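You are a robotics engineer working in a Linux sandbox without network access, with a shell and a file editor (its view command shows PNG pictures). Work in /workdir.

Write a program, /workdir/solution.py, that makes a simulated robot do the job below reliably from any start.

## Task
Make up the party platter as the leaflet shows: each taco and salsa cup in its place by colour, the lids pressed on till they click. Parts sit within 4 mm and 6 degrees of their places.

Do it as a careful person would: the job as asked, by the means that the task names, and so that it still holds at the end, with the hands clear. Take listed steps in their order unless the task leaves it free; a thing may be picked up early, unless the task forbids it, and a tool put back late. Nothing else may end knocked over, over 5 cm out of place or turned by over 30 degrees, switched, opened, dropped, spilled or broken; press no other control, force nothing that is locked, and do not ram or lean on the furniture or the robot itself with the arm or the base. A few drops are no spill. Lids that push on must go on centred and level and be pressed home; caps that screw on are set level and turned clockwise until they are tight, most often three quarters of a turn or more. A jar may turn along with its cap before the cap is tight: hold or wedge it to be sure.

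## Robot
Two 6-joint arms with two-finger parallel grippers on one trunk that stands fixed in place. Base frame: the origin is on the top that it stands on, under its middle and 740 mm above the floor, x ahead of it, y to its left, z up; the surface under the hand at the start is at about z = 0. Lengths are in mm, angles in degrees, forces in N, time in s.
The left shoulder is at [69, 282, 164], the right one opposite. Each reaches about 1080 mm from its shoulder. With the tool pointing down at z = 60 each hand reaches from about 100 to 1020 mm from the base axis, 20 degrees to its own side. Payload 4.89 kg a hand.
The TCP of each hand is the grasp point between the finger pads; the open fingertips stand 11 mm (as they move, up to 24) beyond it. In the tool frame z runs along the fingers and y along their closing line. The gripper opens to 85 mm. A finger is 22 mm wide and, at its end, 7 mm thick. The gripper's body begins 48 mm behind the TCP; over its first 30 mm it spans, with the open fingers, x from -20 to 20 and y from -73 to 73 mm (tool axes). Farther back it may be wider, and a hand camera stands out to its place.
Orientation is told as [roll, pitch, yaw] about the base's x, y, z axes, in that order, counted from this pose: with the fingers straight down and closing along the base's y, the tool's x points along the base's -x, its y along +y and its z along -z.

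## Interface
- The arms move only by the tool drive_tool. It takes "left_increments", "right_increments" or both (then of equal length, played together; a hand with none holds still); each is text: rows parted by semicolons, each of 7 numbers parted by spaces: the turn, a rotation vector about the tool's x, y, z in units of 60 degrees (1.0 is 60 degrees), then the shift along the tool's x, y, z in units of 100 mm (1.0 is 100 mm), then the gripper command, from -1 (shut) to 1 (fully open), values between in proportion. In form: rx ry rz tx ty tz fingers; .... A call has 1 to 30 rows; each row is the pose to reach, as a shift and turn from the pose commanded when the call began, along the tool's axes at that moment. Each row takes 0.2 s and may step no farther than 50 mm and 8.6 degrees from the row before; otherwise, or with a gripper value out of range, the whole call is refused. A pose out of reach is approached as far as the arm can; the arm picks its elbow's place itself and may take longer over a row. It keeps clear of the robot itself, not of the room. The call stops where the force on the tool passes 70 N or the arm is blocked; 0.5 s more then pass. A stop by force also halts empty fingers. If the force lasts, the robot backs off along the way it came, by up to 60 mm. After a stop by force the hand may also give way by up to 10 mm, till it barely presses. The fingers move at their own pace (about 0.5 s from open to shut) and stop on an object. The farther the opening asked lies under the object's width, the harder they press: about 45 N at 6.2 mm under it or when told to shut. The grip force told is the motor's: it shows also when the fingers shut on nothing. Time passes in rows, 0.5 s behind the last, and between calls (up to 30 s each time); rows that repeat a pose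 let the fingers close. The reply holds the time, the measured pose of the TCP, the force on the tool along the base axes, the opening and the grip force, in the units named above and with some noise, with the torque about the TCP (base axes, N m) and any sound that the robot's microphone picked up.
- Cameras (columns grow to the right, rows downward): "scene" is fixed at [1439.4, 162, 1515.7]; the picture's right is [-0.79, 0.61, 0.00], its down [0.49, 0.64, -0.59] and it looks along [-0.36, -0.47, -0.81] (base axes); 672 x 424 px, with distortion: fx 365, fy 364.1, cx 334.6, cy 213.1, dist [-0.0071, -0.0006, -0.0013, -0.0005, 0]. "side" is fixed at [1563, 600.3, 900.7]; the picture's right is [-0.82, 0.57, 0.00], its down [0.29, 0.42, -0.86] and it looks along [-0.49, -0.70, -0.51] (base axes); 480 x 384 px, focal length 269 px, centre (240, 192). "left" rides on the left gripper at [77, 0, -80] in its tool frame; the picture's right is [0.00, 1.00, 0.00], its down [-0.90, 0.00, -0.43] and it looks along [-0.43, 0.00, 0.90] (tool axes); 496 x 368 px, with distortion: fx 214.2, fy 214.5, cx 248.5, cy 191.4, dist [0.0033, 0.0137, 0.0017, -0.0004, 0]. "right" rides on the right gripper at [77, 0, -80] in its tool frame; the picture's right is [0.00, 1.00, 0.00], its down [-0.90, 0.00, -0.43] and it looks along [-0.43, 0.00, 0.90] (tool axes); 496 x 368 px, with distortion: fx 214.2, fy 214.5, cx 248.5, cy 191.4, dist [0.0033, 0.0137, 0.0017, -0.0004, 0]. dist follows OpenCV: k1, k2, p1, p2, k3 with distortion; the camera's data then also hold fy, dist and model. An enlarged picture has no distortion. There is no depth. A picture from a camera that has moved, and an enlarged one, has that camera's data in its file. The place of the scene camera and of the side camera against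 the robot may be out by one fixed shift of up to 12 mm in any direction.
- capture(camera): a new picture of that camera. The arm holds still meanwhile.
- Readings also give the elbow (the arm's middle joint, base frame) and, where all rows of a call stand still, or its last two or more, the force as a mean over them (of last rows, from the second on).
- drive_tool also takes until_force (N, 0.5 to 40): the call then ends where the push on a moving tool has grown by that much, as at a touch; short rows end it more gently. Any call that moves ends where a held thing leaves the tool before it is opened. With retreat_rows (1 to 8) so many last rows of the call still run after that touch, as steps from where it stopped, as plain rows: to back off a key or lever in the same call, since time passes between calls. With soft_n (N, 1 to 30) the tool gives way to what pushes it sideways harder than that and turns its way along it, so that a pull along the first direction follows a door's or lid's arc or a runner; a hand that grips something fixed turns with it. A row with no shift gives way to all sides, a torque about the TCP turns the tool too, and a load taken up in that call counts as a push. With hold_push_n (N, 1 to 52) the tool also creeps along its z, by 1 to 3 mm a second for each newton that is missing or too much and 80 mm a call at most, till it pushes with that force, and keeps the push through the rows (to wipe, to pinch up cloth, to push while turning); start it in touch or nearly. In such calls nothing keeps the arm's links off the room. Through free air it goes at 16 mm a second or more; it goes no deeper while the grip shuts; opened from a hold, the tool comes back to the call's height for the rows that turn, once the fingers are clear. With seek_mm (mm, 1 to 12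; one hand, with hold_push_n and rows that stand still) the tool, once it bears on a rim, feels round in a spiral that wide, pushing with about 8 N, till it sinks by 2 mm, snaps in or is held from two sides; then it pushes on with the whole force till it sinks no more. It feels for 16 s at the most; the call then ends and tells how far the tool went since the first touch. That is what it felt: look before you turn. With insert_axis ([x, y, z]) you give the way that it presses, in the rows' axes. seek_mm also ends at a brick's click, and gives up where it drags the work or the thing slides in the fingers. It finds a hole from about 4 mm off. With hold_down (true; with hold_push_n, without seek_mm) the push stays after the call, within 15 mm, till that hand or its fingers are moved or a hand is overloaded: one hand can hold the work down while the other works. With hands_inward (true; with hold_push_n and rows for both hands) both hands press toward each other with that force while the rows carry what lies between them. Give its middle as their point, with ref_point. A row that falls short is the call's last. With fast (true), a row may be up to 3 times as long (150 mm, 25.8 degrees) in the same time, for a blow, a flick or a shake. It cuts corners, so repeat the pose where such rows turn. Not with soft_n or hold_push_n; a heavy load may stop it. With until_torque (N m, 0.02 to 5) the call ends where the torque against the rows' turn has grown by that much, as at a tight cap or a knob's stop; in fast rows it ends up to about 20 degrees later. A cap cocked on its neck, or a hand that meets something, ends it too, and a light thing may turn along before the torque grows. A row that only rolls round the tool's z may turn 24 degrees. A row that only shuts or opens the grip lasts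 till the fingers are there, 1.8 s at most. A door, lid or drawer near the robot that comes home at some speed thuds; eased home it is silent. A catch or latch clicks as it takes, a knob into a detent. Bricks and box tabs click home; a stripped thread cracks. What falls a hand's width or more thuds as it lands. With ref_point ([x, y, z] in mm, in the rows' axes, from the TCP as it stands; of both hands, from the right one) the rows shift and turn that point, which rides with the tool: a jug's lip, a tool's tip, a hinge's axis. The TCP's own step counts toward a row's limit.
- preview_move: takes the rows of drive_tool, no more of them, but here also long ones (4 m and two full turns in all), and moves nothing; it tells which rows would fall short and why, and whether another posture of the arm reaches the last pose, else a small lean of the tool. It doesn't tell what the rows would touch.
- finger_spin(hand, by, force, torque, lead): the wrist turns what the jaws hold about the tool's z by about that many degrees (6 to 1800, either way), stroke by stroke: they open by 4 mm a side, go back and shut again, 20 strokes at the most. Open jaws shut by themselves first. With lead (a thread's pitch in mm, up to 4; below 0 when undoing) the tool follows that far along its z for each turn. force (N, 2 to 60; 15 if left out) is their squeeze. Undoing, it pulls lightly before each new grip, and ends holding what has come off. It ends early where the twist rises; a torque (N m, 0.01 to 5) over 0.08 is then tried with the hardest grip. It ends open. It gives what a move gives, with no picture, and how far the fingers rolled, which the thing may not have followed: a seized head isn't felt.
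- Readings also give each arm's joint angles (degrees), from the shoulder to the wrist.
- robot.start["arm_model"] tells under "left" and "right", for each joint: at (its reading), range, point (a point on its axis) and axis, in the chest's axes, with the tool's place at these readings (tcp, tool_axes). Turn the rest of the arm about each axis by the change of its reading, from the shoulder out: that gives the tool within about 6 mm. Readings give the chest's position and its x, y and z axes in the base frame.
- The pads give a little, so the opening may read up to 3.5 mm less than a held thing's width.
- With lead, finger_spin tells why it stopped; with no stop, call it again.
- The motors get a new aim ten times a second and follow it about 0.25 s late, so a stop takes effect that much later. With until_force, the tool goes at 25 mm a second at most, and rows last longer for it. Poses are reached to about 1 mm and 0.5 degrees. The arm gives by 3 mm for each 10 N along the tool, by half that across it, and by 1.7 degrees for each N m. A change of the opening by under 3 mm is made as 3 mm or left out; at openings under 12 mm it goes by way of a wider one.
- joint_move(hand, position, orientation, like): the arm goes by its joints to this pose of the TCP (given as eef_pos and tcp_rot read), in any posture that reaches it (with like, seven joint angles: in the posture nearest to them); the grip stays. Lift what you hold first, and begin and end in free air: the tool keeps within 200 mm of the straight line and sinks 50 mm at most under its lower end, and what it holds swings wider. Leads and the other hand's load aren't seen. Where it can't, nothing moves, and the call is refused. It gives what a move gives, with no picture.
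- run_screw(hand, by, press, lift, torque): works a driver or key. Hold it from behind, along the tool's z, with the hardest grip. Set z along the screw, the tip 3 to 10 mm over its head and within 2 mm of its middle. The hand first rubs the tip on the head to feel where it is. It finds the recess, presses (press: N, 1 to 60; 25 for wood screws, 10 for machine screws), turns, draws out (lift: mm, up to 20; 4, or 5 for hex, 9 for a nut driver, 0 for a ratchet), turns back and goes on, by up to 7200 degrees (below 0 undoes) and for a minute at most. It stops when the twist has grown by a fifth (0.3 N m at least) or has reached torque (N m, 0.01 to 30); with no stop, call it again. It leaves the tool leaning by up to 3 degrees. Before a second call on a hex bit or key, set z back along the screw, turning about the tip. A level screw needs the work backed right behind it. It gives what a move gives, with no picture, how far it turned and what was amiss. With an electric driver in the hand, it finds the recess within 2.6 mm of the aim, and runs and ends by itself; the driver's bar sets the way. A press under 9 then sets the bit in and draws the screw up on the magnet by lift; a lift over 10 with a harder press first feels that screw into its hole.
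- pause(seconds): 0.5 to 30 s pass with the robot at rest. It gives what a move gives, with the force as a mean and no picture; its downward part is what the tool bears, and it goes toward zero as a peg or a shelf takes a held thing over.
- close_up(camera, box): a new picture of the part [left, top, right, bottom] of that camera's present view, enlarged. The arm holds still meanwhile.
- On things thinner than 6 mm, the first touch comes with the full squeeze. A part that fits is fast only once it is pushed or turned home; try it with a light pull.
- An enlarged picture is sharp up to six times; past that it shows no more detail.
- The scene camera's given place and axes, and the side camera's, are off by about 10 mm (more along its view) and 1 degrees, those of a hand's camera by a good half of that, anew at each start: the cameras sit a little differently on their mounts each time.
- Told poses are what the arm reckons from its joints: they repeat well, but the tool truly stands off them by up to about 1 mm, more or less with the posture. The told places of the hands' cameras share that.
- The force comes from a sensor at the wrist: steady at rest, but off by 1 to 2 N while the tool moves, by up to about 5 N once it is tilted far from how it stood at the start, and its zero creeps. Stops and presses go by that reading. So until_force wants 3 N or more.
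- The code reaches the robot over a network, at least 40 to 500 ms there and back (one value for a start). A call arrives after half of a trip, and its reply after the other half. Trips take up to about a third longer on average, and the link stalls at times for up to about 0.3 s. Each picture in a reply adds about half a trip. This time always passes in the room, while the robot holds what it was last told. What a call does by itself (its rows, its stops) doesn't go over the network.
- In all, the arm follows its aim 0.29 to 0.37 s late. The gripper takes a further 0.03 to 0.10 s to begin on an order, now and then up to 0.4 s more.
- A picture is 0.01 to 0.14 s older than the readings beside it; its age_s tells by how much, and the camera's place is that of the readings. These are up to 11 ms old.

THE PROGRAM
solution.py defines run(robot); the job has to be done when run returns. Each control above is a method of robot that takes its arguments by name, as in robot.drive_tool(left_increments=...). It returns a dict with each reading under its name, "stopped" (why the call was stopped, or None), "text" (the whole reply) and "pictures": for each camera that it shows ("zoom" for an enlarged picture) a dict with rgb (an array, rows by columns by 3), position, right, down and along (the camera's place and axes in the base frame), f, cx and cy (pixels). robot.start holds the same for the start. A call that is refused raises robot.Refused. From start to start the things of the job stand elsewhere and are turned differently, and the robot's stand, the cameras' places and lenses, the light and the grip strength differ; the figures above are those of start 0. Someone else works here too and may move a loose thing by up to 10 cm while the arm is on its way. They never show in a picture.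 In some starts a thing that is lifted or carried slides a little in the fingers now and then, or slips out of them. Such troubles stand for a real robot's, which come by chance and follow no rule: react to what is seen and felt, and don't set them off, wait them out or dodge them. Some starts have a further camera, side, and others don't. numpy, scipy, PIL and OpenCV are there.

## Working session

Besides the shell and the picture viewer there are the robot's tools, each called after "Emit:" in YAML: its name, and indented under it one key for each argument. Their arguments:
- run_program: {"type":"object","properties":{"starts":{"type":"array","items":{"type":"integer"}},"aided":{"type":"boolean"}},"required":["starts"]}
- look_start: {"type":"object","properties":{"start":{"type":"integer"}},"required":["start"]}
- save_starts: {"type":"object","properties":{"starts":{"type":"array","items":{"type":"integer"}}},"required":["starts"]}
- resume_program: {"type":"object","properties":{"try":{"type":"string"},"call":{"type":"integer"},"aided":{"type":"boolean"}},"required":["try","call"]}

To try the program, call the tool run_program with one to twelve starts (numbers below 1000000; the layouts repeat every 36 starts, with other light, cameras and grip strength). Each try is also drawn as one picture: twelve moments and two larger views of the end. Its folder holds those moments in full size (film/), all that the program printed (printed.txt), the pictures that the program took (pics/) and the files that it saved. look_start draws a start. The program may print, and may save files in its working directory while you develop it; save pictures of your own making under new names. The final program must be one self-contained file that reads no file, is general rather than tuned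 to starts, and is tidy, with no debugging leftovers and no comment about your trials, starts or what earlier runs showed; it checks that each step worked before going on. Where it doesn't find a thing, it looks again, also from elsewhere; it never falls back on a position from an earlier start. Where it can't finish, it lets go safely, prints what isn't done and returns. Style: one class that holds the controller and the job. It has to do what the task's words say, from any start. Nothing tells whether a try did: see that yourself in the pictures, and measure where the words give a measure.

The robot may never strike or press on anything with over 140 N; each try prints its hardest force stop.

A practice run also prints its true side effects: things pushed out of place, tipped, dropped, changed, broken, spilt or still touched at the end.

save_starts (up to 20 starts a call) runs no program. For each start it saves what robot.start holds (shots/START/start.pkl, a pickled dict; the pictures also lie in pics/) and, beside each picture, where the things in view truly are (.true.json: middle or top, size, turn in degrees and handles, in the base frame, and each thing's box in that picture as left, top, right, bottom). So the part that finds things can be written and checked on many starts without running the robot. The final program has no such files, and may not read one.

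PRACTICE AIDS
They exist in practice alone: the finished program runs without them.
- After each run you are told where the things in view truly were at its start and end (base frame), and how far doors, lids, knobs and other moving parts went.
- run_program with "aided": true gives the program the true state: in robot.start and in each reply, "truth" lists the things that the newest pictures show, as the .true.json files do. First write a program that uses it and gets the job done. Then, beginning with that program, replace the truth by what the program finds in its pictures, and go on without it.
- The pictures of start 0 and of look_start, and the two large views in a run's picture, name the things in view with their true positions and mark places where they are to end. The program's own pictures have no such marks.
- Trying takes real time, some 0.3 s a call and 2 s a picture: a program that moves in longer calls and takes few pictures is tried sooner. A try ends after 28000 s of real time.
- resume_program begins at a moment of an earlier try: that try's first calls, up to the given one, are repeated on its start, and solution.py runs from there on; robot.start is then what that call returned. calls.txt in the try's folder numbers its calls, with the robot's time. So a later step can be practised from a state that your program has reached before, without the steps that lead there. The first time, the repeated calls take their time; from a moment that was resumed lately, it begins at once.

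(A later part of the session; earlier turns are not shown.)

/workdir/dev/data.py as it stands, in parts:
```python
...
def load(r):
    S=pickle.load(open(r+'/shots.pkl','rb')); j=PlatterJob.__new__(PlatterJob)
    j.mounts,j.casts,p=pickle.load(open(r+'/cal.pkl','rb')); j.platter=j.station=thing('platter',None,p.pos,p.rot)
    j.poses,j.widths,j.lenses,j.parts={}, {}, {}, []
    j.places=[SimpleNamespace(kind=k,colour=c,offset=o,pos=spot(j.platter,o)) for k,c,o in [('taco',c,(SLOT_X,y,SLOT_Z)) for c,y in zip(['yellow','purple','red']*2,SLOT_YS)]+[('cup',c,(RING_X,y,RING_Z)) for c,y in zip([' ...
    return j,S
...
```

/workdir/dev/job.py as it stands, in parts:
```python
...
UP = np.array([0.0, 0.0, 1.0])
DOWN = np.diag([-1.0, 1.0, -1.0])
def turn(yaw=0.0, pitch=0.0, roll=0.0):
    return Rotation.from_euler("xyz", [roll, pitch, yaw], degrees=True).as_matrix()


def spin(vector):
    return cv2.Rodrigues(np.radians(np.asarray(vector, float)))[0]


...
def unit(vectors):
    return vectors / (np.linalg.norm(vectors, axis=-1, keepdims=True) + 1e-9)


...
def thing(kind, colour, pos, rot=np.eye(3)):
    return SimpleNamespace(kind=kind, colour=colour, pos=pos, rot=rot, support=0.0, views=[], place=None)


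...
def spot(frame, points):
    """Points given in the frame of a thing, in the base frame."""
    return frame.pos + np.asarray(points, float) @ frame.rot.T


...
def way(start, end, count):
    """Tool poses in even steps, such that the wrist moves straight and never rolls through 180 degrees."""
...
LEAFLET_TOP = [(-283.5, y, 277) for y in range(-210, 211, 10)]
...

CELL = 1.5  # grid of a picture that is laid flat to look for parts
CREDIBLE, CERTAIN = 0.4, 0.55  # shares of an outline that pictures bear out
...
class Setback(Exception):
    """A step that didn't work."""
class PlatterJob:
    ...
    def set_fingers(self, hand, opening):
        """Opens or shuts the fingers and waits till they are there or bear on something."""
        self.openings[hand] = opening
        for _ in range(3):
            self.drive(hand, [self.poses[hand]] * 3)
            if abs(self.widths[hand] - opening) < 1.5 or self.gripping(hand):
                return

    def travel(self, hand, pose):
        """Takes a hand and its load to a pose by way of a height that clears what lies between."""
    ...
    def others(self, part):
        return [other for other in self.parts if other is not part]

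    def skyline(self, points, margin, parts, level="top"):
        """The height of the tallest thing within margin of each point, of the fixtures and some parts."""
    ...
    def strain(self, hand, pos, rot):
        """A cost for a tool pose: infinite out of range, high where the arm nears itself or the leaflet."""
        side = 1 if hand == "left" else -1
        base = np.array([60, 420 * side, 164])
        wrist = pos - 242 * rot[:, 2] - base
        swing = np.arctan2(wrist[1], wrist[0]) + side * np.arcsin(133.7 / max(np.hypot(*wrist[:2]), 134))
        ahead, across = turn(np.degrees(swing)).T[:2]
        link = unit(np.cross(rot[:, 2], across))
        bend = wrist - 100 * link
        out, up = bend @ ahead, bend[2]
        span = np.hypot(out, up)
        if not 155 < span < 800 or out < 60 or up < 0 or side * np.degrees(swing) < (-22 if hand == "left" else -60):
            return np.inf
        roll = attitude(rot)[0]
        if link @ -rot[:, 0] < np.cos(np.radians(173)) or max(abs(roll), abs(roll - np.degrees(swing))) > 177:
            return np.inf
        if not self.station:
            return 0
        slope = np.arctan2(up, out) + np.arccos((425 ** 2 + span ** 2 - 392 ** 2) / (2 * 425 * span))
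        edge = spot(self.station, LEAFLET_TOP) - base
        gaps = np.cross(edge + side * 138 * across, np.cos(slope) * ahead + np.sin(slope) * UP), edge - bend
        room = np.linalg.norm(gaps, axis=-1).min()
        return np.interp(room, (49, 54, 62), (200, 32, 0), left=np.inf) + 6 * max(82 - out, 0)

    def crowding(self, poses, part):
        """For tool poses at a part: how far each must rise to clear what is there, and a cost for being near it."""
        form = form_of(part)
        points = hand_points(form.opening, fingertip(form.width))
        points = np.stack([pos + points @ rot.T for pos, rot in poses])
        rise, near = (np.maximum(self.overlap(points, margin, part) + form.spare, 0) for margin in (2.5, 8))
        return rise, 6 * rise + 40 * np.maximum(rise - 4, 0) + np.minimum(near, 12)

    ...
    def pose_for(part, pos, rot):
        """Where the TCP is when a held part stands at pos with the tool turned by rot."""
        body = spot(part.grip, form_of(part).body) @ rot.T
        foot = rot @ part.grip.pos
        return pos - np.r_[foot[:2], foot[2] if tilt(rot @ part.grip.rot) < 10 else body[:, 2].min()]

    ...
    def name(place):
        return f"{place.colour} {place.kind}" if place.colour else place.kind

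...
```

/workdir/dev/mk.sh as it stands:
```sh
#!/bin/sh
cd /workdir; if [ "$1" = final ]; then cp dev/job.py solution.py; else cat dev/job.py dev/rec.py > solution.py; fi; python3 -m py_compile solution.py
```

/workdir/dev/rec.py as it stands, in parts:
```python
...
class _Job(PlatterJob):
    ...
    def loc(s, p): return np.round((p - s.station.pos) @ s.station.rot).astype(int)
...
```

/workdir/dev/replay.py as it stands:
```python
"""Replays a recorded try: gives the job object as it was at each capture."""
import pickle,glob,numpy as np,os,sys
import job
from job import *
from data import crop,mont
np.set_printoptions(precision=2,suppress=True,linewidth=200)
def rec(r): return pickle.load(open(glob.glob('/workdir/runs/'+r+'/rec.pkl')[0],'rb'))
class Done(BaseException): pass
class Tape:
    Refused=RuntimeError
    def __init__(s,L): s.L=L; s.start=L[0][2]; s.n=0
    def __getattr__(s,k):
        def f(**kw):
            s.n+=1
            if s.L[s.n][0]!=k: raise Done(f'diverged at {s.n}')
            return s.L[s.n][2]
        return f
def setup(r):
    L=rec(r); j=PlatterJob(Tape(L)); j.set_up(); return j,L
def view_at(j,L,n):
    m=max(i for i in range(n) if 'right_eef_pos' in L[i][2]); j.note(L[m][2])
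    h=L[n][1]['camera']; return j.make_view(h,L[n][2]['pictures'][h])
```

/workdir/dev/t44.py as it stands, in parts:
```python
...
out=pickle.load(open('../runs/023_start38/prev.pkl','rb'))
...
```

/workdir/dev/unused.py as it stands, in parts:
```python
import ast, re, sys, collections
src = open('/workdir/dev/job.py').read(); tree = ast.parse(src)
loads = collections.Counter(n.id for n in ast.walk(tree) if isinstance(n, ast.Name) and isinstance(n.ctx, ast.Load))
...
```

Emit:
run_program:
  starts: [25]
  aided: true

```text
start 25: the program ran to its end; ended at 261 s after 223 calls; force stops 0; side effects: none; picture: runs/034_start25/film.png
truly, at the start (base frame, mm): party platter middle [500.0, -70.0, 37.0], turned 90.0 degrees; yellow taco middle [415.0, -375.0, 43.0], turned 180.0 degrees; purple taco middle [535.0, 235.0, 43.0], turned 180.0 degrees; red taco middle [415.0, 235.0, 43.0], turned 180.0 degrees; yellow taco middle [535.0, -375.0, 43.0], turned 180.0 degrees; purple taco middle [475.0, -375.0, 43.0], turned 180.0 degrees; red taco middle [475.0, 235.0, 43.0], turned 180.0 degrees; red salsa cup middle [709.0, -400.0, 29.0], turned -36.0 degrees; green salsa cup middle [706.0, -191.0, 29.0], turned 153.0 degrees; white salsa cup middle [615.0, -358.0, 29.0], turned 88.0 degrees; cup lid middle [707.0, 18.0, 18.0], turned 70.0 degrees; cup lid middle [660.0, 175.0, 18.0], turned 90.0 degrees; cup lid middle [700.0, 278.0, 18.0], turned 62.0 degrees; taco rail middle [475.0, 235.0, 34.0], turned 180.0 degrees; green prep board middle [440.0, -70.0, 6.0], turned 90.0 degrees; loose red shirt middle [378.0, 497.0, 44.0], its own corners (two of the hem, then the upper outer ends) [[473.0, 507.0, 5.0], [368.0, 478.0, 2.0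], [458.0, 627.0, 12.0], [448.0, 438.0, 1.0]], the middle of its top edge [267.0, 530.0, 5.0], 12% lying open
truly, at the end (base frame, mm): party platter middle [500.0, -70.0, 37.0], turned 90.0 degrees; yellow taco middle [415.0, -375.0, 43.0], turned 180.0 degrees; purple taco middle [535.0, 235.0, 43.0], turned 180.0 degrees; red taco middle [415.0, 235.0, 43.0], turned 180.0 degrees; yellow taco middle [535.0, -375.0, 43.0], turned 180.0 degrees; purple taco middle [475.0, -375.0, 43.0], turned 180.0 degrees; red taco middle [475.0, 235.0, 43.0], turned 180.0 degrees; red salsa cup middle [709.0, -400.0, 29.0], turned -36.0 degrees; green salsa cup middle [706.0, -191.0, 29.0], turned 154.0 degrees; white salsa cup middle [615.0, -358.0, 29.0], turned 88.0 degrees; cup lid middle [707.0, 18.0, 18.0], turned 70.0 degrees; cup lid middle [660.0, 175.0, 18.0], turned 90.0 degrees; cup lid middle [700.0, 278.0, 18.0], turned 62.0 degrees; taco rail middle [475.0, 235.0, 34.0], turned 180.0 degrees; platter leaflet middle [271.0, -42.0, 145.0], turned 88.0 degrees; green prep board middle [440.0, -70.0, 6.0], turned 90.0 degrees
-14 732 [-14.2, 36.7] [-14.1, 37.7] [314.0, -476.0, 500.0] ['the right upper arm leant on something, up to 8 N']
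-8 744 [-8.0, 38.4] [-8.1, 39.5] [328.0, -451.0, 491.9] ['the right upper arm leant on something, up to 14 N']
0 762 [-0.1, 41.0] [0.0, 42.0] [344.0, -412.9, 480.0] ['the right upper arm leant on something, up to 15 N']
10 786 [9.9, 44.5] [10.0, 45.6] [358.0, -359.9, 461.0] ['the right upper arm leant on something, up to 7 N']
20 816 [19.9, 49.8] [20.0, 50.7] [366.0, -300.9, 432.9] ['the right upper arm leant on something, up to 5 N']
30 846 [30.0, 55.0] [29.9, 56.7] [364.0, -236.9, 397.0] ['the right upper arm leant on something, up to 36 N']
40 864 [40.0, 59.2] [40.0, 60.9] [340.0, -176.0, 370.1] ['the right upper arm leant on something, up to 20 N']
50 870 [49.9, 61.3] [50.1, 62.7] [297.1, -125.9, 359.0] ['the right upper arm leant on something, up to 26 N']
```

```bash
cd /workdir; sh dev/mk.sh; python3 - <<'EOF'
import numpy as np
data=[(-14.1,36.7,37.7,8),(-8.05,38.4,39.5,14),(0,41,42,15),(10,44.5,45.6,7),(20,49.8,50.7,5),(30,55,56.7,36),(40,59.2,60.9,20),(50,61.3,62.7,26),(48.2,61.4,62.3,17)]
for sw,a,b,f in data:
    s=np.radians(sw); ahead=np.array([np.cos(s),np.sin(s),0]); across=np.array([-np.sin(s),np.cos(s),0]); out=[]
    for lift in (a,b):
        l=np.radians(lift); u=np.sin(l)*ahead+np.cos(l)*np.array([0,0,1]); down=np.cos(l)*ahead-np.sin(l)*np.array([0,0,1])
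        P=(500,-70) if sw!=48.2 else (499,-95)
        E=np.array([(P[0]-283.5,P[1]+y,277) for y in range(-210,211,2)])-(np.array([60,-420,164])+138*across)
        d=np.linalg.norm(np.cross(E,u),axis=1); i=d.argmin()
        out.append('d %.0f along %.0f across %.0f down %.0f'%(d[i],E[i]@u,E[i]@across,E[i]@down))
    print(sw,f,out)
EOF
```

```text
-14.1 8 ['d 45 along 161 across 36 down 27', 'd 43 along 161 across 36 down 24']
-8.05 14 ['d 42 along 173 across 23 down 36', 'd 40 along 173 across 23 down 33']
0 15 ['d 44 along 188 across 2 down 44', 'd 41 along 189 across 2 down 41']
10 7 ['d 51 along 208 across -6 down 51', 'd 47 along 209 across -6 down 47']
20 5 ['d 52 along 235 across -11 down 51', 'd 49 along 236 across -11 down 47']
30 36 ['d 54 along 270 across -17 down 51', 'd 46 along 273 across -14 down 44']
40 20 ['d 61 along 315 across -24 down 56', 'd 53 along 320 across -20 down 49']
50 26 ['d 84 along 368 across -42 down 73', 'd 76 along 375 across -37 down 67']
48.2 17 ['d 76 along 359 across -36 down 67', 'd 71 along 363 across -33 down 63']
```

```bash
cd /workdir; python3 - <<'EOF'
p='dev/job.py'; s=open(p).read()
old='''        edge = spot(self.station, LEAFLET_TOP) - base
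        gaps = np.cross(edge + side * 138 * across, np.cos(slope) * ahead + np.sin(slope) * UP), edge - bend
        room = np.linalg.norm(gaps, axis=-1).min()
'''
new='''        edge, upper_arm = spot(self.station, LEAFLET_TOP) - base, np.cos(slope) * ahead + np.sin(slope) * UP
        bulge = np.interp(edge @ upper_arm, (280, 370), (0, 29))  # of the upper arm towards the elbow
        gaps = np.linalg.norm([np.cross(edge + side * 138 * across, upper_arm), edge - bend], axis=-1)
        room = min((gaps[0] - bulge).min(), gaps[1].min())
'''
assert s.count(old)==1; open(p,'w').write(s.replace(old,new))
EOF
cat > dev/room2.py <<'EOF'
from replay import *
def room(st,hand,pos,rot):
    side = 1 if hand == "left" else -1
    base = np.array([60, 420 * side, 164]); wrist = pos - 242 * rot[:, 2] - base
    swing = np.arctan2(wrist[1], wrist[0]) + side * np.arcsin(133.7 / max(np.hypot(*wrist[:2]), 134))
    ahead, across = turn(np.degrees(swing)).T[:2]; link = unit(np.cross(rot[:, 2], across))
    out, up = (wrist - 100 * link) @ ahead, (wrist - 100 * link)[2]; span = np.hypot(out, up)
    slope = np.arctan2(up, out) + np.arccos(np.clip((425 ** 2 + span ** 2 - 392 ** 2) / (2 * 425 * span),-1,1))
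    edge = spot(st, LEAFLET_TOP) - (base - side * 138 * across); u=np.cos(slope) * ahead + np.sin(slope) * UP
    d=np.linalg.norm(np.cross(edge, u), axis=1)
    return (d-np.interp(edge@u,(280,370),(0,29))).min(), d.min(), np.degrees(swing)
for f in sorted(glob.glob('/workdir/runs/'+sys.argv[1]+'/rec.pkl')):
    L=pickle.load(open(f,'rb')); t=[t for t in L[0][2]['truth'] if t['name']=='party platter'][0]
    st=thing('p',None,np.r_[t['centre'][:2],0],turn(t['yaw']-90)); P={}; out=[]
    for n,(k,kw,o) in enumerate(L):
        if k=='drive_tool':
            h='left' if 'left_increments' in kw else 'right'; pos,rot=P[h]
            rows=np.array([[float(x) for x in row.split()] for row in kw[h+'_increments'].split(';')])
            R=np.array([room(st,h,pos+rot@w[3:6]*100,rot@spin(w[:3]*60)) for w in rows]); i=R[:,0].argmin()
            out.append((round(R[i,0]),round(R[i,1]),round(R[i,2]),n))
        if 'right_eef_pos' in o:
            for h in('left','right'): P[h]=np.array(o[h+'_eef_pos']),turn(*o[h+'_tcp_rot'][::-1])@DOWN
    ch=[o for o in out if o[0]!=o[1]]
    print(f.split('/')[-2],'min',min(out),'min near elbow',min(ch) if ch else None)
EOF
cd dev; python3 room2.py '03[012]*'
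```

```text
030_start38 min (63, 63, 25, 219) min near elbow (95, 100, 45, 115)
030_start52 min (67, 73, 38, 218) min near elbow (67, 73, 38, 218)
030_start57 min (71, 71, -14, 143) min near elbow (106, 114, 45, 108)
030_start59 min (61, 67, 37, 217) min near elbow (61, 67, 37, 217)
030_start82 min (54, 54, 2, 206) min near elbow (107, 111, 44, 107)
030_start90 min (51, 51, -13, 144) min near elbow None
031_start72 min (62, 62, 23, 365) min near elbow (101, 111, 45, 105)
031_start76 min (66, 66, 30, 286) min near elbow (90, 100, 46, 107)
031_start77 min (67, 67, -13, 143) min near elbow (118, 124, 44, 107)
031_start80 min (70, 74, 36, 217) min near elbow (70, 74, 36, 217)
031_start83 min (68, 68, 33, 234) min near elbow (104, 112, 45, 105)
031_start86 min (58, 58, -17, 144) min near elbow (62, 67, 37, 215)
031_start88 min (68, 73, 38, 219) min near elbow (68, 73, 38, 219)
031_start92 min (67, 67, 36, 219) min near elbow (107, 111, 44, 105)
032_start72 min (70, 70, -13, 143) min near elbow (100, 111, 45, 108)
032_start73 min (73, 73, 28, 234) min near elbow (96, 106, 45, 108)
032_start75 min (52, 54, 33, 218) min near elbow (52, 54, 33, 218)
032_start78 min (42, 71, 48, 105) min near elbow (42, 71, 48, 105)
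032_start79 min (50, 56, 36, 227) min near elbow (50, 56, 36, 227)
032_start84 min (66, 66, -16, 142) min near elbow (103, 106, 45, 106)
032_start87 min (50, 56, 36, 232) min near elbow (50, 56, 36, 232)
032_start91 min (50, 57, 37, 216) min near elbow (50, 57, 37, 216)
```

```bash
cd /workdir; python3 - <<'EOF'
p='dev/job.py'; s=open(p).read()
old=s[s.index('        edge, upper_arm = spot('):s.index('    def crowding')]
new='''        edge, upper_arm = spot(self.station, LEAFLET_TOP) - base, np.cos(slope) * ahead + np.sin(slope) * UP
        gaps = np.linalg.norm([np.cross(edge + side * 138 * across, upper_arm), edge - bend], axis=-1)
        room = min((gaps[0] - np.interp(edge @ upper_arm, *UPPER_ARM)).min(), gaps[1].min() - 47)
        return np.interp(room, (2, 7, 15), (200, 32, 0), left=np.inf) + 6 * max(82 - out, 0)

'''
s=s.replace(old,new)
old='''CELL = 1.5'''
new='''UPPER_ARM = (220, 275, 320, 370), (47, 52, 59, 79)  # distances from the shoulder, and its radius there
CELL = 1.5'''
assert s.count(old)==1; s=s.replace(old,new)
open(p,'w').write(s)
EOF
python3 dev/unused.py; sh dev/mk.sh; grep -n -A24 "def strain" dev/job.py
```

```text
unused global run
unused function __init__
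attributes never read ['floor', 'top']
long []
368:    def strain(self, hand, pos, rot):
369-        """A cost for a tool pose: infinite out of range, high where the arm nears itself or the leaflet."""
370-        side = 1 if hand == "left" else -1
371-        base = np.array([60, 420 * side, 164])
372-        wrist = pos - 242 * rot[:, 2] - base
373-        swing = np.arctan2(wrist[1], wrist[0]) + side * np.arcsin(133.7 / max(np.hypot(*wrist[:2]), 134))
374-        ahead, across = turn(np.degrees(swing)).T[:2]
375-        link = unit(np.cross(rot[:, 2], across))
376-        bend = wrist - 100 * link
377-        out, up = bend @ ahead, bend[2]
378-        span = np.hypot(out, up)
379-        if not 155 < span < 800 or out < 60 or up < 0 or side * np.degrees(swing) < (-22 if hand == "left" else -60):
380-            return np.inf
381-        roll = attitude(rot)[0]
382-        if link @ -rot[:, 0] < np.cos(np.radians(173)) or max(abs(roll), abs(roll - np.degrees(swing))) > 177:
383-            return np.inf
384-        if not self.station:
385-            return 0
386-        slope = np.arctan2(up, out) + np.arccos((425 ** 2 + span ** 2 - 392 ** 2) / (2 * 425 * span))
387-        edge, upper_arm = spot(self.station, LEAFLET_TOP) - base, np.cos(slope) * ahead + np.sin(slope) * UP
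388-        gaps = np.linalg.norm([np.cross(edge + side * 138 * across, upper_arm), edge - bend], axis=-1)
389-        room = min((gaps[0] - np.interp(edge @ upper_arm, *UPPER_ARM)).min(), gaps[1].min() - 47)
390-        return np.interp(room, (2, 7, 15), (200, 32, 0), left=np.inf) + 6 * max(82 - out, 0)
391-
392-    def crowding(self, poses, part):
```

Emit:
run_program:
  starts: [78,127,115,126,96,74]
  aided: true

```text
start 78: the program ran to its end; ended at 548 s after 295 calls; force stops 0; side effects: none; picture: runs/035_start78/film.png
truly, at the start (base frame, mm): party platter middle [499.0, -95.0, 37.0], turned 89.0 degrees; yellow taco middle [407.0, -398.0, 43.0], turned 179.0 degrees; purple taco middle [573.0, 328.0, 36.0], turned 146.0 degrees; red taco middle [422.0, 212.0, 43.0], turned 179.0 degrees; yellow taco middle [527.0, -401.0, 43.0], turned 179.0 degrees; purple taco middle [467.0, -400.0, 43.0], turned 179.0 degrees; red taco middle [481.0, 210.0, 43.0], turned 179.0 degrees; red salsa cup middle [617.0, -474.0, 29.0], turned 23.0 degrees; green salsa cup middle [698.0, -255.0, 29.0], turned 56.0 degrees; white salsa cup middle [654.0, -344.0, 29.0], turned 89.0 degrees; cup lid middle [668.0, 32.0, 18.0], turned -168.0 degrees; cup lid middle [665.0, 146.0, 18.0], turned 89.0 degrees; cup lid middle [698.0, 250.0, 18.0], turned 135.0 degrees; taco rail middle [481.0, 210.0, 34.0], turned 179.0 degrees; taco rail middle [467.0, -400.0, 34.0], turned 179.0 degrees; green prep board middle [439.0, -94.0, 6.0], turned 89.0 degrees
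truly, at the end (base frame, mm): party platter middle [499.0, -95.0, 37.0], turned 89.0 degrees; yellow taco middle [454.0, -243.0, 50.0], turned 89.0 degrees; purple taco middle [458.0, -4.0, 50.0], turned 89.0 degrees; red taco middle [460.0, 54.0, 50.0], turned 89.0 degrees; yellow taco middle [458.0, -64.0, 50.0], turned 89.0 degrees; purple taco middle [453.0, -183.0, 50.0], turned 89.0 degrees; red taco middle [455.0, -124.0, 50.0], turned 89.0 degrees; red salsa cup middle [561.0, -195.0, 36.0], turned 21.0 degrees; green salsa cup middle [565.0, -97.0, 36.0], turned 54.0 degrees; white salsa cup middle [567.0, 3.0, 36.0], turned 87.0 degrees; cup lid middle [561.0, -195.0, 53.0], turned -171.0 degrees; cup lid middle [565.0, -97.0, 53.0], turned 87.0 degrees; cup lid middle [567.0, 3.0, 53.0], turned 178.0 degrees; taco rail middle [467.0, -400.0, 34.0], turned 179.0 degrees; loose red shirt middle [378.0, 447.0, 44.0], its own corners (two of the hem, then the upper outer ends) [[473.0, 456.0, 5.0], [368.0, 428.0, 2.0], [459.0, 576.0, 12.0], [448.0, 387.0, 1.0]], the middle of its top edge [267.0, 480.0, 5.0], 12% lying open; green prep board middle [439.0, -94.0, 6.0], turned 89.0 degrees
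40 survey 1 missing [[], [], []]
The platter is made up.
t 547.6 calls 295

start 127: the program ran to its end; ended at 574 s after 342 calls; force stops 0; side effects: none; picture: runs/035_start127/film.png
truly, at the start (base frame, mm): party platter middle [499.0, -63.0, 37.0], turned 89.0 degrees; yellow taco middle [407.0, -366.0, 43.0], turned 179.0 degrees; purple taco middle [541.0, 241.0, 43.0], turned 179.0 degrees; red taco middle [422.0, 267.0, 43.0], turned 179.0 degrees; yellow taco middle [527.0, -369.0, 43.0], turned 179.0 degrees; purple taco middle [467.0, -367.0, 43.0], turned 179.0 degrees; red taco middle [481.0, 243.0, 43.0], turned 179.0 degrees; red salsa cup middle [614.0, -443.0, 29.0], turned -130.0 degrees; green salsa cup middle [655.0, -227.0, 29.0], turned 89.0 degrees; white salsa cup middle [683.0, -303.0, 29.0], turned -162.0 degrees; cup lid middle [662.0, 93.0, 18.0], turned 89.0 degrees; cup lid middle [646.0, 192.0, 18.0], turned -72.0 degrees; cup lid middle [631.0, 342.0, 13.0], turned -119.0 degrees; green prep board middle [439.0, -62.0, 6.0], turned 89.0 degrees; platter leaflet middle [272.0, -58.0, 145.0], turned 89.0 degrees; taco rail middle [481.0, 243.0, 34.0], turned 179.0 degrees
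truly, at the end (base frame, mm): party platter middle [499.0, -63.0, 37.0], turned 89.0 degrees; yellow taco middle [453.0, -211.0, 50.0], turned 89.0 degrees; purple taco middle [458.0, 28.0, 50.0], turned 89.0 degrees; red taco middle [459.0, 88.0, 50.0], turned 89.0 degrees; yellow taco middle [457.0, -32.0, 50.0], turned 89.0 degrees; purple taco middle [453.0, -151.0, 50.0], turned 89.0 degrees; red taco middle [455.0, -92.0, 50.0], turned 89.0 degrees; red salsa cup middle [562.0, -165.0, 36.0], turned -131.0 degrees; green salsa cup middle [564.0, -64.0, 36.0], turned 84.0 degrees; white salsa cup middle [566.0, 35.0, 36.0], turned -164.0 degrees; cup lid middle [562.0, -165.0, 53.0], turned 82.0 degrees; cup lid middle [564.0, -64.0, 53.0], turned -29.0 degrees; cup lid middle [566.0, 35.0, 53.0], turned -76.0 degrees; taco rail middle [467.0, -367.0, 34.0], turned 179.0 degrees; loose red shirt middle [378.0, 497.0, 44.0], its own corners (two of the hem, then the upper outer ends) [[473.0, 506.0, 5.0], [368.0, 478.0, 2.0], [459.0, 626.0, 12.0], [448.0, 437.0, 1.0]], the middle of its top edge [267.0, 530.0, 5.0], 12% lying open; green prep board middle [439.0, -62.0, 6.0], turned 89.0 degrees
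41 survey 1 missing [[], [], []]
87 seated False [ 1.7  1.5 -0.1] taco
172   locate cup green True [ 177 -125   12] d38.5 s0.57 T0 err[ 0.8 -0.3  0. ] T0/0
284   locate lid None False [122 407   1] d0.0 s0.51 T15 err[-0.1  0.4 -5.9] T14/15
Moving the lid: it isn't where it was seen
286   locate lid None False [122 407   1] d0.0 s0.51 T15 err[-0.1  0.4 -5.9] T14/15
305 grip left yaw 90 lean -15 cost 78 w 58.0 f 20.0 [-0.  -0.  23.1]
The platter is made up.
t 573.9 calls 342

start 115: the program ran to its end; ended at 504 s after 309 calls; force stops 0; side effects: none; picture: runs/035_start115/film.png
truly, at the start (base frame, mm): party platter middle [500.0, -70.0, 37.0], turned 90.0 degrees; yellow taco middle [341.0, -395.0, 41.0], turned -16.0 degrees; purple taco middle [535.0, 235.0, 43.0], turned 180.0 degrees; red taco middle [415.0, 235.0, 43.0], turned 180.0 degrees; yellow taco middle [535.0, -375.0, 43.0], turned 180.0 degrees; purple taco middle [475.0, -375.0, 43.0], turned 180.0 degrees; red taco middle [475.0, 235.0, 43.0], turned 180.0 degrees; red salsa cup middle [619.0, -404.0, 29.0], turned -85.0 degrees; green salsa cup middle [705.0, -219.0, 29.0], turned -124.0 degrees; white salsa cup middle [620.0, -315.0, 29.0], turned 66.0 degrees; cup lid middle [660.0, 90.0, 18.0], turned 90.0 degrees; cup lid middle [660.0, 175.0, 18.0], turned 90.0 degrees; cup lid middle [512.0, 396.0, 6.0], turned 168.0 degrees; taco rail middle [475.0, 235.0, 34.0], turned 180.0 degrees; green prep board middle [440.0, -70.0, 6.0], turned 90.0 degrees; loose red shirt middle [378.0, 497.0, 44.0], its own corners (two of the hem, then the upper outer ends) [[473.0, 506.0, 5.0], [368.0, 478.0, 2.0], [459.0, 626.0, 12.0], [448.0, 437.0, 1.0]], the middle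 of its top edge [267.0, 530.0, 5.0], 12% lying open
truly, at the end (base frame, mm): party platter middle [500.0, -70.0, 37.0], turned 90.0 degrees; yellow taco middle [457.0, -41.0, 50.0], turned 90.0 degrees; purple taco middle [457.0, 19.0, 50.0], turned 90.0 degrees; red taco middle [456.0, 78.0, 50.0], turned 90.0 degrees; yellow taco middle [457.0, -220.0, 50.0], turned 90.0 degrees; purple taco middle [457.0, -161.0, 50.0], turned 90.0 degrees; red taco middle [456.0, -102.0, 50.0], turned 90.0 degrees; red salsa cup middle [565.0, -170.0, 36.0], turned -84.0 degrees; green salsa cup middle [565.0, -70.0, 36.0], turned -124.0 degrees; white salsa cup middle [565.0, 30.0, 36.0], turned 66.0 degrees; cup lid middle [565.0, -170.0, 53.0], turned 90.0 degrees; cup lid middle [565.0, -70.0, 53.0], turned 46.0 degrees; cup lid middle [565.0, 30.0, 53.0], turned 124.0 degrees; taco rail middle [475.0, -375.0, 34.0], turned 180.0 degrees; loose red shirt middle [378.0, 497.0, 44.0], its own corners (two of the hem, then the upper outer ends) [[473.0, 506.0, 5.0], [368.0, 478.0, 2.0], [459.0, 626.0, 12.0], [448.0, 437.0, 1.0]], the middle of its top edge [267.0, 530.0, 5.0], 12% lying open; green prep board middle [440.0, -70.0, 6.0], turned 90.0 degrees
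39 survey 1 missing [[], [], []]
115 seated False [-2.5 -0.7  0. ] taco
The platter is made up.
t 504.0 calls 309

start 126: the program ran to its end; ended at 497 s after 310 calls; force stops 0; side effects: none; picture: runs/035_start126/film.png
truly, at the start (base frame, mm): party platter middle [485.0, -152.0, 37.0], turned 86.0 degrees; yellow taco middle [286.0, -448.0, 41.0], turned 166.0 degrees; purple taco middle [539.0, 150.0, 43.0], turned 176.0 degrees; red taco middle [419.0, 158.0, 43.0], turned 176.0 degrees; yellow taco middle [500.0, -459.0, 43.0], turned 176.0 degrees; purple taco middle [440.0, -455.0, 43.0], turned 176.0 degrees; red taco middle [479.0, 154.0, 43.0], turned 176.0 degrees; red salsa cup middle [596.0, -517.0, 29.0], turned -109.0 degrees; green salsa cup middle [668.0, -327.0, 29.0], turned 54.0 degrees; white salsa cup middle [629.0, -407.0, 29.0], turned 86.0 degrees; cup lid middle [655.0, -3.0, 18.0], turned 86.0 degrees; cup lid middle [660.0, 82.0, 18.0], turned 86.0 degrees; cup lid middle [636.0, 207.0, 18.0], turned 164.0 degrees; taco rail middle [479.0, 154.0, 34.0], turned 176.0 degrees; taco rail middle [440.0, -455.0, 34.0], turned 176.0 degrees; loose red shirt middle [378.0, 397.0, 44.0], its own corners (two of the hem, then the upper outer ends) [[473.0, 406.0, 5.0], [368.0, 378.0, 2.0], [459.0, 526.0, 12.0], [448.0, 337.0, 1.0]], the middle of its top edge [267.0, 430.0, 5.0], 12% lying open
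truly, at the end (base frame, mm): party platter middle [485.0, -152.0, 37.0], turned 86.0 degrees; yellow taco middle [443.0, -120.0, 50.0], turned 87.0 degrees; purple taco middle [448.0, -60.0, 50.0], turned 86.0 degrees; red taco middle [451.0, -1.0, 50.0], turned 86.0 degrees; yellow taco middle [433.0, -300.0, 50.0], turned 86.0 degrees; purple taco middle [437.0, -240.0, 50.0], turned 86.0 degrees; red taco middle [441.0, -180.0, 50.0], turned 86.0 degrees; red salsa cup middle [543.0, -256.0, 36.0], turned -132.0 degrees; green salsa cup middle [550.0, -156.0, 36.0], turned 18.0 degrees; white salsa cup middle [556.0, -57.0, 36.0], turned 79.0 degrees; cup lid middle [543.0, -256.0, 53.0], turned 82.0 degrees; cup lid middle [550.0, -156.0, 53.0], turned 82.0 degrees; cup lid middle [556.0, -57.0, 53.0], turned -158.0 degrees; taco rail middle [440.0, -455.0, 34.0], turned 176.0 degrees; green prep board middle [425.0, -148.0, 6.0], turned 86.0 degrees; loose red shirt middle [378.0, 397.0, 44.0], its own corners (two of the hem, then the upper outer ends) [[473.0, 406.0, 5.0], [368.0, 378.0, 2.0], [459.0, 526.0, 12.0], [448.0, 337.0, 1.0]], the middle of its top edge [267.0, 430.0, 5.0], 12% lying open
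40 survey 1 missing [[], [], []]
144 grip right yaw 105 lean 30 cost 133 w 50.3 f 18.2 [-15.3  -0.   39. ]
185   locate cup white True [ 159 -246   12] d17.8 s0.49 T0 err[-0.5 -0.  -0. ] T0/0
193 grip right yaw 90 lean 15 cost 26 w 51.2 f 19.1 [-8.  -0.  42.3]
213   locate cup white False [ 64 100  19] d0.0 s0.59 T0 err[-0.5  0.8 -0. ] T0/0
The platter is made up.
t 496.8 calls 310

start 96: the program ran to its end; ended at 511 s after 326 calls; force stops 0; side effects: none; picture: runs/035_start96/film.png
truly, at the start (base frame, mm): party platter middle [497.0, -81.0, 37.0], turned 89.0 degrees; yellow taco middle [409.0, -385.0, 43.0], turned 179.0 degrees; purple taco middle [536.0, 223.0, 43.0], turned 179.0 degrees; red taco middle [416.0, 225.0, 43.0], turned 179.0 degrees; yellow taco middle [529.0, -387.0, 43.0], turned 179.0 degrees; purple taco middle [469.0, -386.0, 43.0], turned 179.0 degrees; red taco middle [476.0, 224.0, 43.0], turned 179.0 degrees; red salsa cup middle [696.0, -465.0, 29.0], turned -111.0 degrees; green salsa cup middle [663.0, -209.0, 29.0], turned 84.0 degrees; white salsa cup middle [622.0, -325.0, 29.0], turned 172.0 degrees; cup lid middle [682.0, -15.0, 18.0], turned -91.0 degrees; cup lid middle [704.0, 161.0, 18.0], turned -106.0 degrees; cup lid middle [655.0, 257.0, 18.0], turned -24.0 degrees; green prep board middle [437.0, -81.0, 6.0], turned 89.0 degrees; taco rail middle [476.0, 224.0, 34.0], turned 179.0 degrees; platter leaflet middle [271.0, -78.0, 145.0], turned 89.0 degrees
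truly, at the end (base frame, mm): party platter middle [497.0, -81.0, 37.0], turned 89.0 degrees; yellow taco middle [453.0, -231.0, 50.0], turned 89.0 degrees; purple taco middle [455.0, 8.0, 50.0], turned 90.0 degrees; red taco middle [456.0, 69.0, 50.0], turned 89.0 degrees; yellow taco middle [455.0, -51.0, 50.0], turned 89.0 degrees; purple taco middle [451.0, -170.0, 50.0], turned 90.0 degrees; red taco middle [454.0, -111.0, 50.0], turned 90.0 degrees; red salsa cup middle [562.0, -183.0, 36.0], turned -112.0 degrees; green salsa cup middle [563.0, -83.0, 36.0], turned 83.0 degrees; white salsa cup middle [564.0, 18.0, 36.0], turned 170.0 degrees; cup lid middle [562.0, -183.0, 53.0], turned -91.0 degrees; cup lid middle [563.0, -83.0, 53.0], turned -63.0 degrees; cup lid middle [564.0, 18.0, 53.0], turned 20.0 degrees; taco rail middle [469.0, -386.0, 34.0], turned 179.0 degrees; loose red shirt middle [378.0, 497.0, 44.0], its own corners (two of the hem, then the upper outer ends) [[473.0, 507.0, 5.0], [368.0, 478.0, 2.0], [458.0, 627.0, 12.0], [448.0, 438.0, 1.0]], the middle of its top edge [267.0, 530.0, 5.0], 12% lying open; green prep board middle [437.0, -81.0, 6.0], turned 89.0 degrees
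42 survey 1 missing [[], [], []]
119 seated False [-2.5 -0.1 -0.1] taco
163 grip right yaw -45 lean -15 cost 38 w 51.2 f 18.2 [ 9.6  0.  41.1]
!!! parted 318
The platter is made up.
t 510.6 calls 326

start 74: the program ran to its end; ended at 460 s after 292 calls; force stops 0; side effects: none; picture: runs/035_start74/film.png
truly, at the start (base frame, mm): party platter middle [487.0, -55.0, 37.0], turned 87.0 degrees; yellow taco middle [287.0, -365.0, 41.0], turned -7.0 degrees; purple taco middle [540.0, 247.0, 43.0], turned 177.0 degrees; red taco middle [420.0, 254.0, 43.0], turned 177.0 degrees; yellow taco middle [505.0, -362.0, 43.0], turned 177.0 degrees; purple taco middle [445.0, -358.0, 43.0], turned 177.0 degrees; red taco middle [480.0, 251.0, 43.0], turned 177.0 degrees; red salsa cup middle [589.0, -397.0, 29.0], turned 41.0 degrees; green salsa cup middle [638.0, -224.0, 29.0], turned 87.0 degrees; white salsa cup middle [633.0, -309.0, 29.0], turned 87.0 degrees; cup lid middle [685.0, 21.0, 18.0], turned 111.0 degrees; cup lid middle [661.0, 180.0, 18.0], turned 87.0 degrees; cup lid middle [651.0, 294.0, 18.0], turned -128.0 degrees; taco rail middle [480.0, 251.0, 34.0], turned 177.0 degrees; taco rail middle [445.0, -358.0, 34.0], turned 177.0 degrees; green prep board middle [427.0, -52.0, 6.0], turned 87.0 degrees
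truly, at the end (base frame, mm): party platter middle [487.0, -55.0, 37.0], turned 87.0 degrees; yellow taco middle [446.0, -23.0, 50.0], turned 87.0 degrees; purple taco middle [450.0, 38.0, 50.0], turned 87.0 degrees; red taco middle [453.0, 98.0, 50.0], turned 87.0 degrees; yellow taco middle [436.0, -203.0, 50.0], turned 87.0 degrees; purple taco middle [439.0, -142.0, 50.0], turned 87.0 degrees; red taco middle [443.0, -83.0, 50.0], turned 87.0 degrees; red salsa cup middle [547.0, -159.0, 36.0], turned 37.0 degrees; green salsa cup middle [553.0, -58.0, 36.0], turned 84.0 degrees; white salsa cup middle [558.0, 41.0, 36.0], turned 84.0 degrees; cup lid middle [547.0, -159.0, 53.0], turned 109.0 degrees; cup lid middle [553.0, -58.0, 53.0], turned 125.0 degrees; cup lid middle [558.0, 41.0, 53.0], turned -88.0 degrees; taco rail middle [445.0, -358.0, 34.0], turned 177.0 degrees; loose red shirt middle [378.0, 497.0, 44.0], its own corners (two of the hem, then the upper outer ends) [[473.0, 506.0, 5.0], [368.0, 478.0, 2.0], [459.0, 626.0, 12.0], [448.0, 437.0, 1.0]], the middle of its top edge [267.0, 530.0, 5.0], 12% lying open; taco rail middle [480.0, 251.0, 34.0], turned 177.0 degrees
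41 survey 1 missing [[], [], []]
The platter is made up.
t 460.1 calls 292
```

```bash
cd /workdir; cp dev/job.py dev/job_v7.py; cat > dev/ends.py <<'EOF'
import pickle, glob, sys, numpy as np
for f in sorted(glob.glob('/workdir/runs/'+sys.argv[1]+'/rec.pkl')):
    L=pickle.load(open(f,'rb')); last={}; P=None
    for k,kw,o in L:
        for t in o.get('truth') or []:
            if t['name']=='party platter': P=t
        if not o.get('truth') or not P: continue
        a=np.radians(P['yaw']-90); R=np.array([[np.cos(a),-np.sin(a)],[np.sin(a),np.cos(a)]])
        for t in o['truth']:
            l=(np.array(t['centre'][:2])-P['centre'][:2])@R
            if t['name'].endswith('taco') and abs(l[0]+43)<20 and abs(l[1])<170 and t['centre'][2]<53:
                y=round((l[1]+150)/60)*60-150; last['t',y]=(l[0]+43,l[1]-y,abs((t['yaw']-P['yaw']+90)%180-90),t.get('tilt',0))
            if 'salsa' in t['name'] and abs(l[0]-64)<20 and abs(l[1])<120 and t['centre'][2]<38:
                y=round(l[1]/100)*100; last['c',y]=(l[0]-64,l[1]-y,0,t.get('tilt',0))
    T=np.array([v for k,v in last.items() if k[0]=='t']); C=np.array([v for k,v in last.items() if k[0]=='c'])
    print(f.split('/')[-2],len(T),len(C),'taco max %.1f mean dx %.1f yaw %.0f tilt %.0f | cup max %.1f'%(np.hypot(T[:,0],T[:,1]).max(),T[:,0].mean(),T[:,2].max(),T[:,3].max(),np.hypot(C[:,0],C[:,1]).max()))
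EOF
python3 dev/ends.py '03[0125]*'; ls runs/007_start25
```

```text
030_start38 6 3 taco max 1.8 mean dx 0.1 yaw 1 tilt 0 | cup max 2.2
030_start52 6 3 taco max 1.4 mean dx -0.2 yaw 0 tilt 0 | cup max 1.4
030_start57 6 3 taco max 0.9 mean dx 0.2 yaw 0 tilt 0 | cup max 2.1
030_start59 6 3 taco max 1.4 mean dx -0.2 yaw 0 tilt 0 | cup max 2.0
030_start82 6 3 taco max 1.4 mean dx 0.2 yaw 0 tilt 0 | cup max 1.7
030_start90 6 3 taco max 2.1 mean dx -0.4 yaw 1 tilt 0 | cup max 1.4
031_start72 6 3 taco max 1.3 mean dx 0.2 yaw 0 tilt 0 | cup max 1.7
031_start76 6 3 taco max 2.6 mean dx -0.5 yaw 1 tilt 0 | cup max 1.5
031_start77 6 3 taco max 1.4 mean dx -0.5 yaw 1 tilt 0 | cup max 1.4
031_start80 6 3 taco max 1.0 mean dx -0.2 yaw 0 tilt 0 | cup max 1.4
031_start83 6 3 taco max 1.7 mean dx -0.5 yaw 0 tilt 0 | cup max 1.8
031_start86 6 3 taco max 1.4 mean dx -0.2 yaw 0 tilt 0 | cup max 2.0
031_start88 6 3 taco max 1.4 mean dx -0.8 yaw 0 tilt 0 | cup max 2.2
031_start92 6 3 taco max 1.5 mean dx -0.5 yaw 0 tilt 0 | cup max 1.6
032_start72 6 3 taco max 1.8 mean dx 0.5 yaw 1 tilt 0 | cup max 2.0
032_start73 6 3 taco max 2.0 mean dx -0.5 yaw 0 tilt 0 | cup max 1.7
032_start75 6 3 taco max 1.0 mean dx 0.0 yaw 0 tilt 0 | cup max 2.0
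032_start78 6 3 taco max 1.8 mean dx 0.3 yaw 1 tilt 0 | cup max 1.8
032_start79 6 3 taco max 2.2 mean dx -0.8 yaw 0 tilt 0 | cup max 1.4
032_start84 6 3 taco max 1.9 mean dx -0.5 yaw 0 tilt 0 | cup max 1.7
032_start87 6 3 taco max 1.4 mean dx -0.5 yaw 0 tilt 0 | cup max 1.4
032_start91 6 3 taco max 0.9 mean dx 0.2 yaw 1 tilt 0 | cup max 1.3
035_start115 6 3 taco max 2.2 mean dx -0.3 yaw 0 tilt 0 | cup max 1.0
035_start126 6 3 taco max 2.3 mean dx 0.1 yaw 1 tilt 0 | cup max 1.2
035_start127 6 3 taco max 1.9 mean dx -0.2 yaw 0 tilt 0 | cup max 1.5
035_start74 6 3 taco max 1.5 mean dx 0.4 yaw 0 tilt 0 | cup max 2.1
035_start78 6 3 taco max 2.2 mean dx 0.3 yaw 0 tilt 0 | cup max 2.4
035_start96 6 3 taco max 1.8 mean dx 0.0 yaw 1 tilt 0 | cup max 2.9
film
film.png
pics
printed.txt
solution.py
```

```bash
cd /workdir; cat > dev/x7.py <<'EOF'

# ---- practice only: lets go of some parts in mid-carry
_Base = _Job
class _Job(_Base):
    def put_in(s, place):
        if not hasattr(s, 'plan_'):
            seed = int(abs(s.robot.start['left_eef_pos'][0] * 10 + s.platter.pos[1]))
            s.rng = np.random.default_rng(seed)
            s.plan_ = {int(s.rng.choice([1, 2, 4, 5])), int(s.rng.integers(6, 9)), int(s.rng.integers(9, 12))}
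        i = [p is place for p in s.places].index(True)
        if i in s.plan_:
            s.plan_.remove(i)
            rot = s.platter.rot @ DOWN; start = s.poses['right']
            end = s.pose_for(s.load, place.pos + 62 * UP, rot), rot
            steps = way(start, end, 20); pos, r = steps[int(s.rng.integers(2, len(steps) - 2))]
            rise = {'taco': 62, 'cup': 42, 'lid': 42}[place.kind]
            s.travel('right', (np.r_[pos[:2], max(start[0][2] + rise, s.pose_for(s.load, (s.skyline(pos, 40, s.others(s.load)) + 9) * UP, r)[2])], r))
            load, s.load = s.load, None
            s.set_fingers('right', s.release); s.load = load
            print(s.robot.n, 'DROPPED', s.name(place), s.loc(s.poses['right'][0]))
            raise Setback('it slipped out of the fingers')
        super().put_in(place)
EOF
cat dev/job.py dev/rec.py dev/x7.py > solution.py; python3 -m py_compile solution.py
```

```text
(no output)
```

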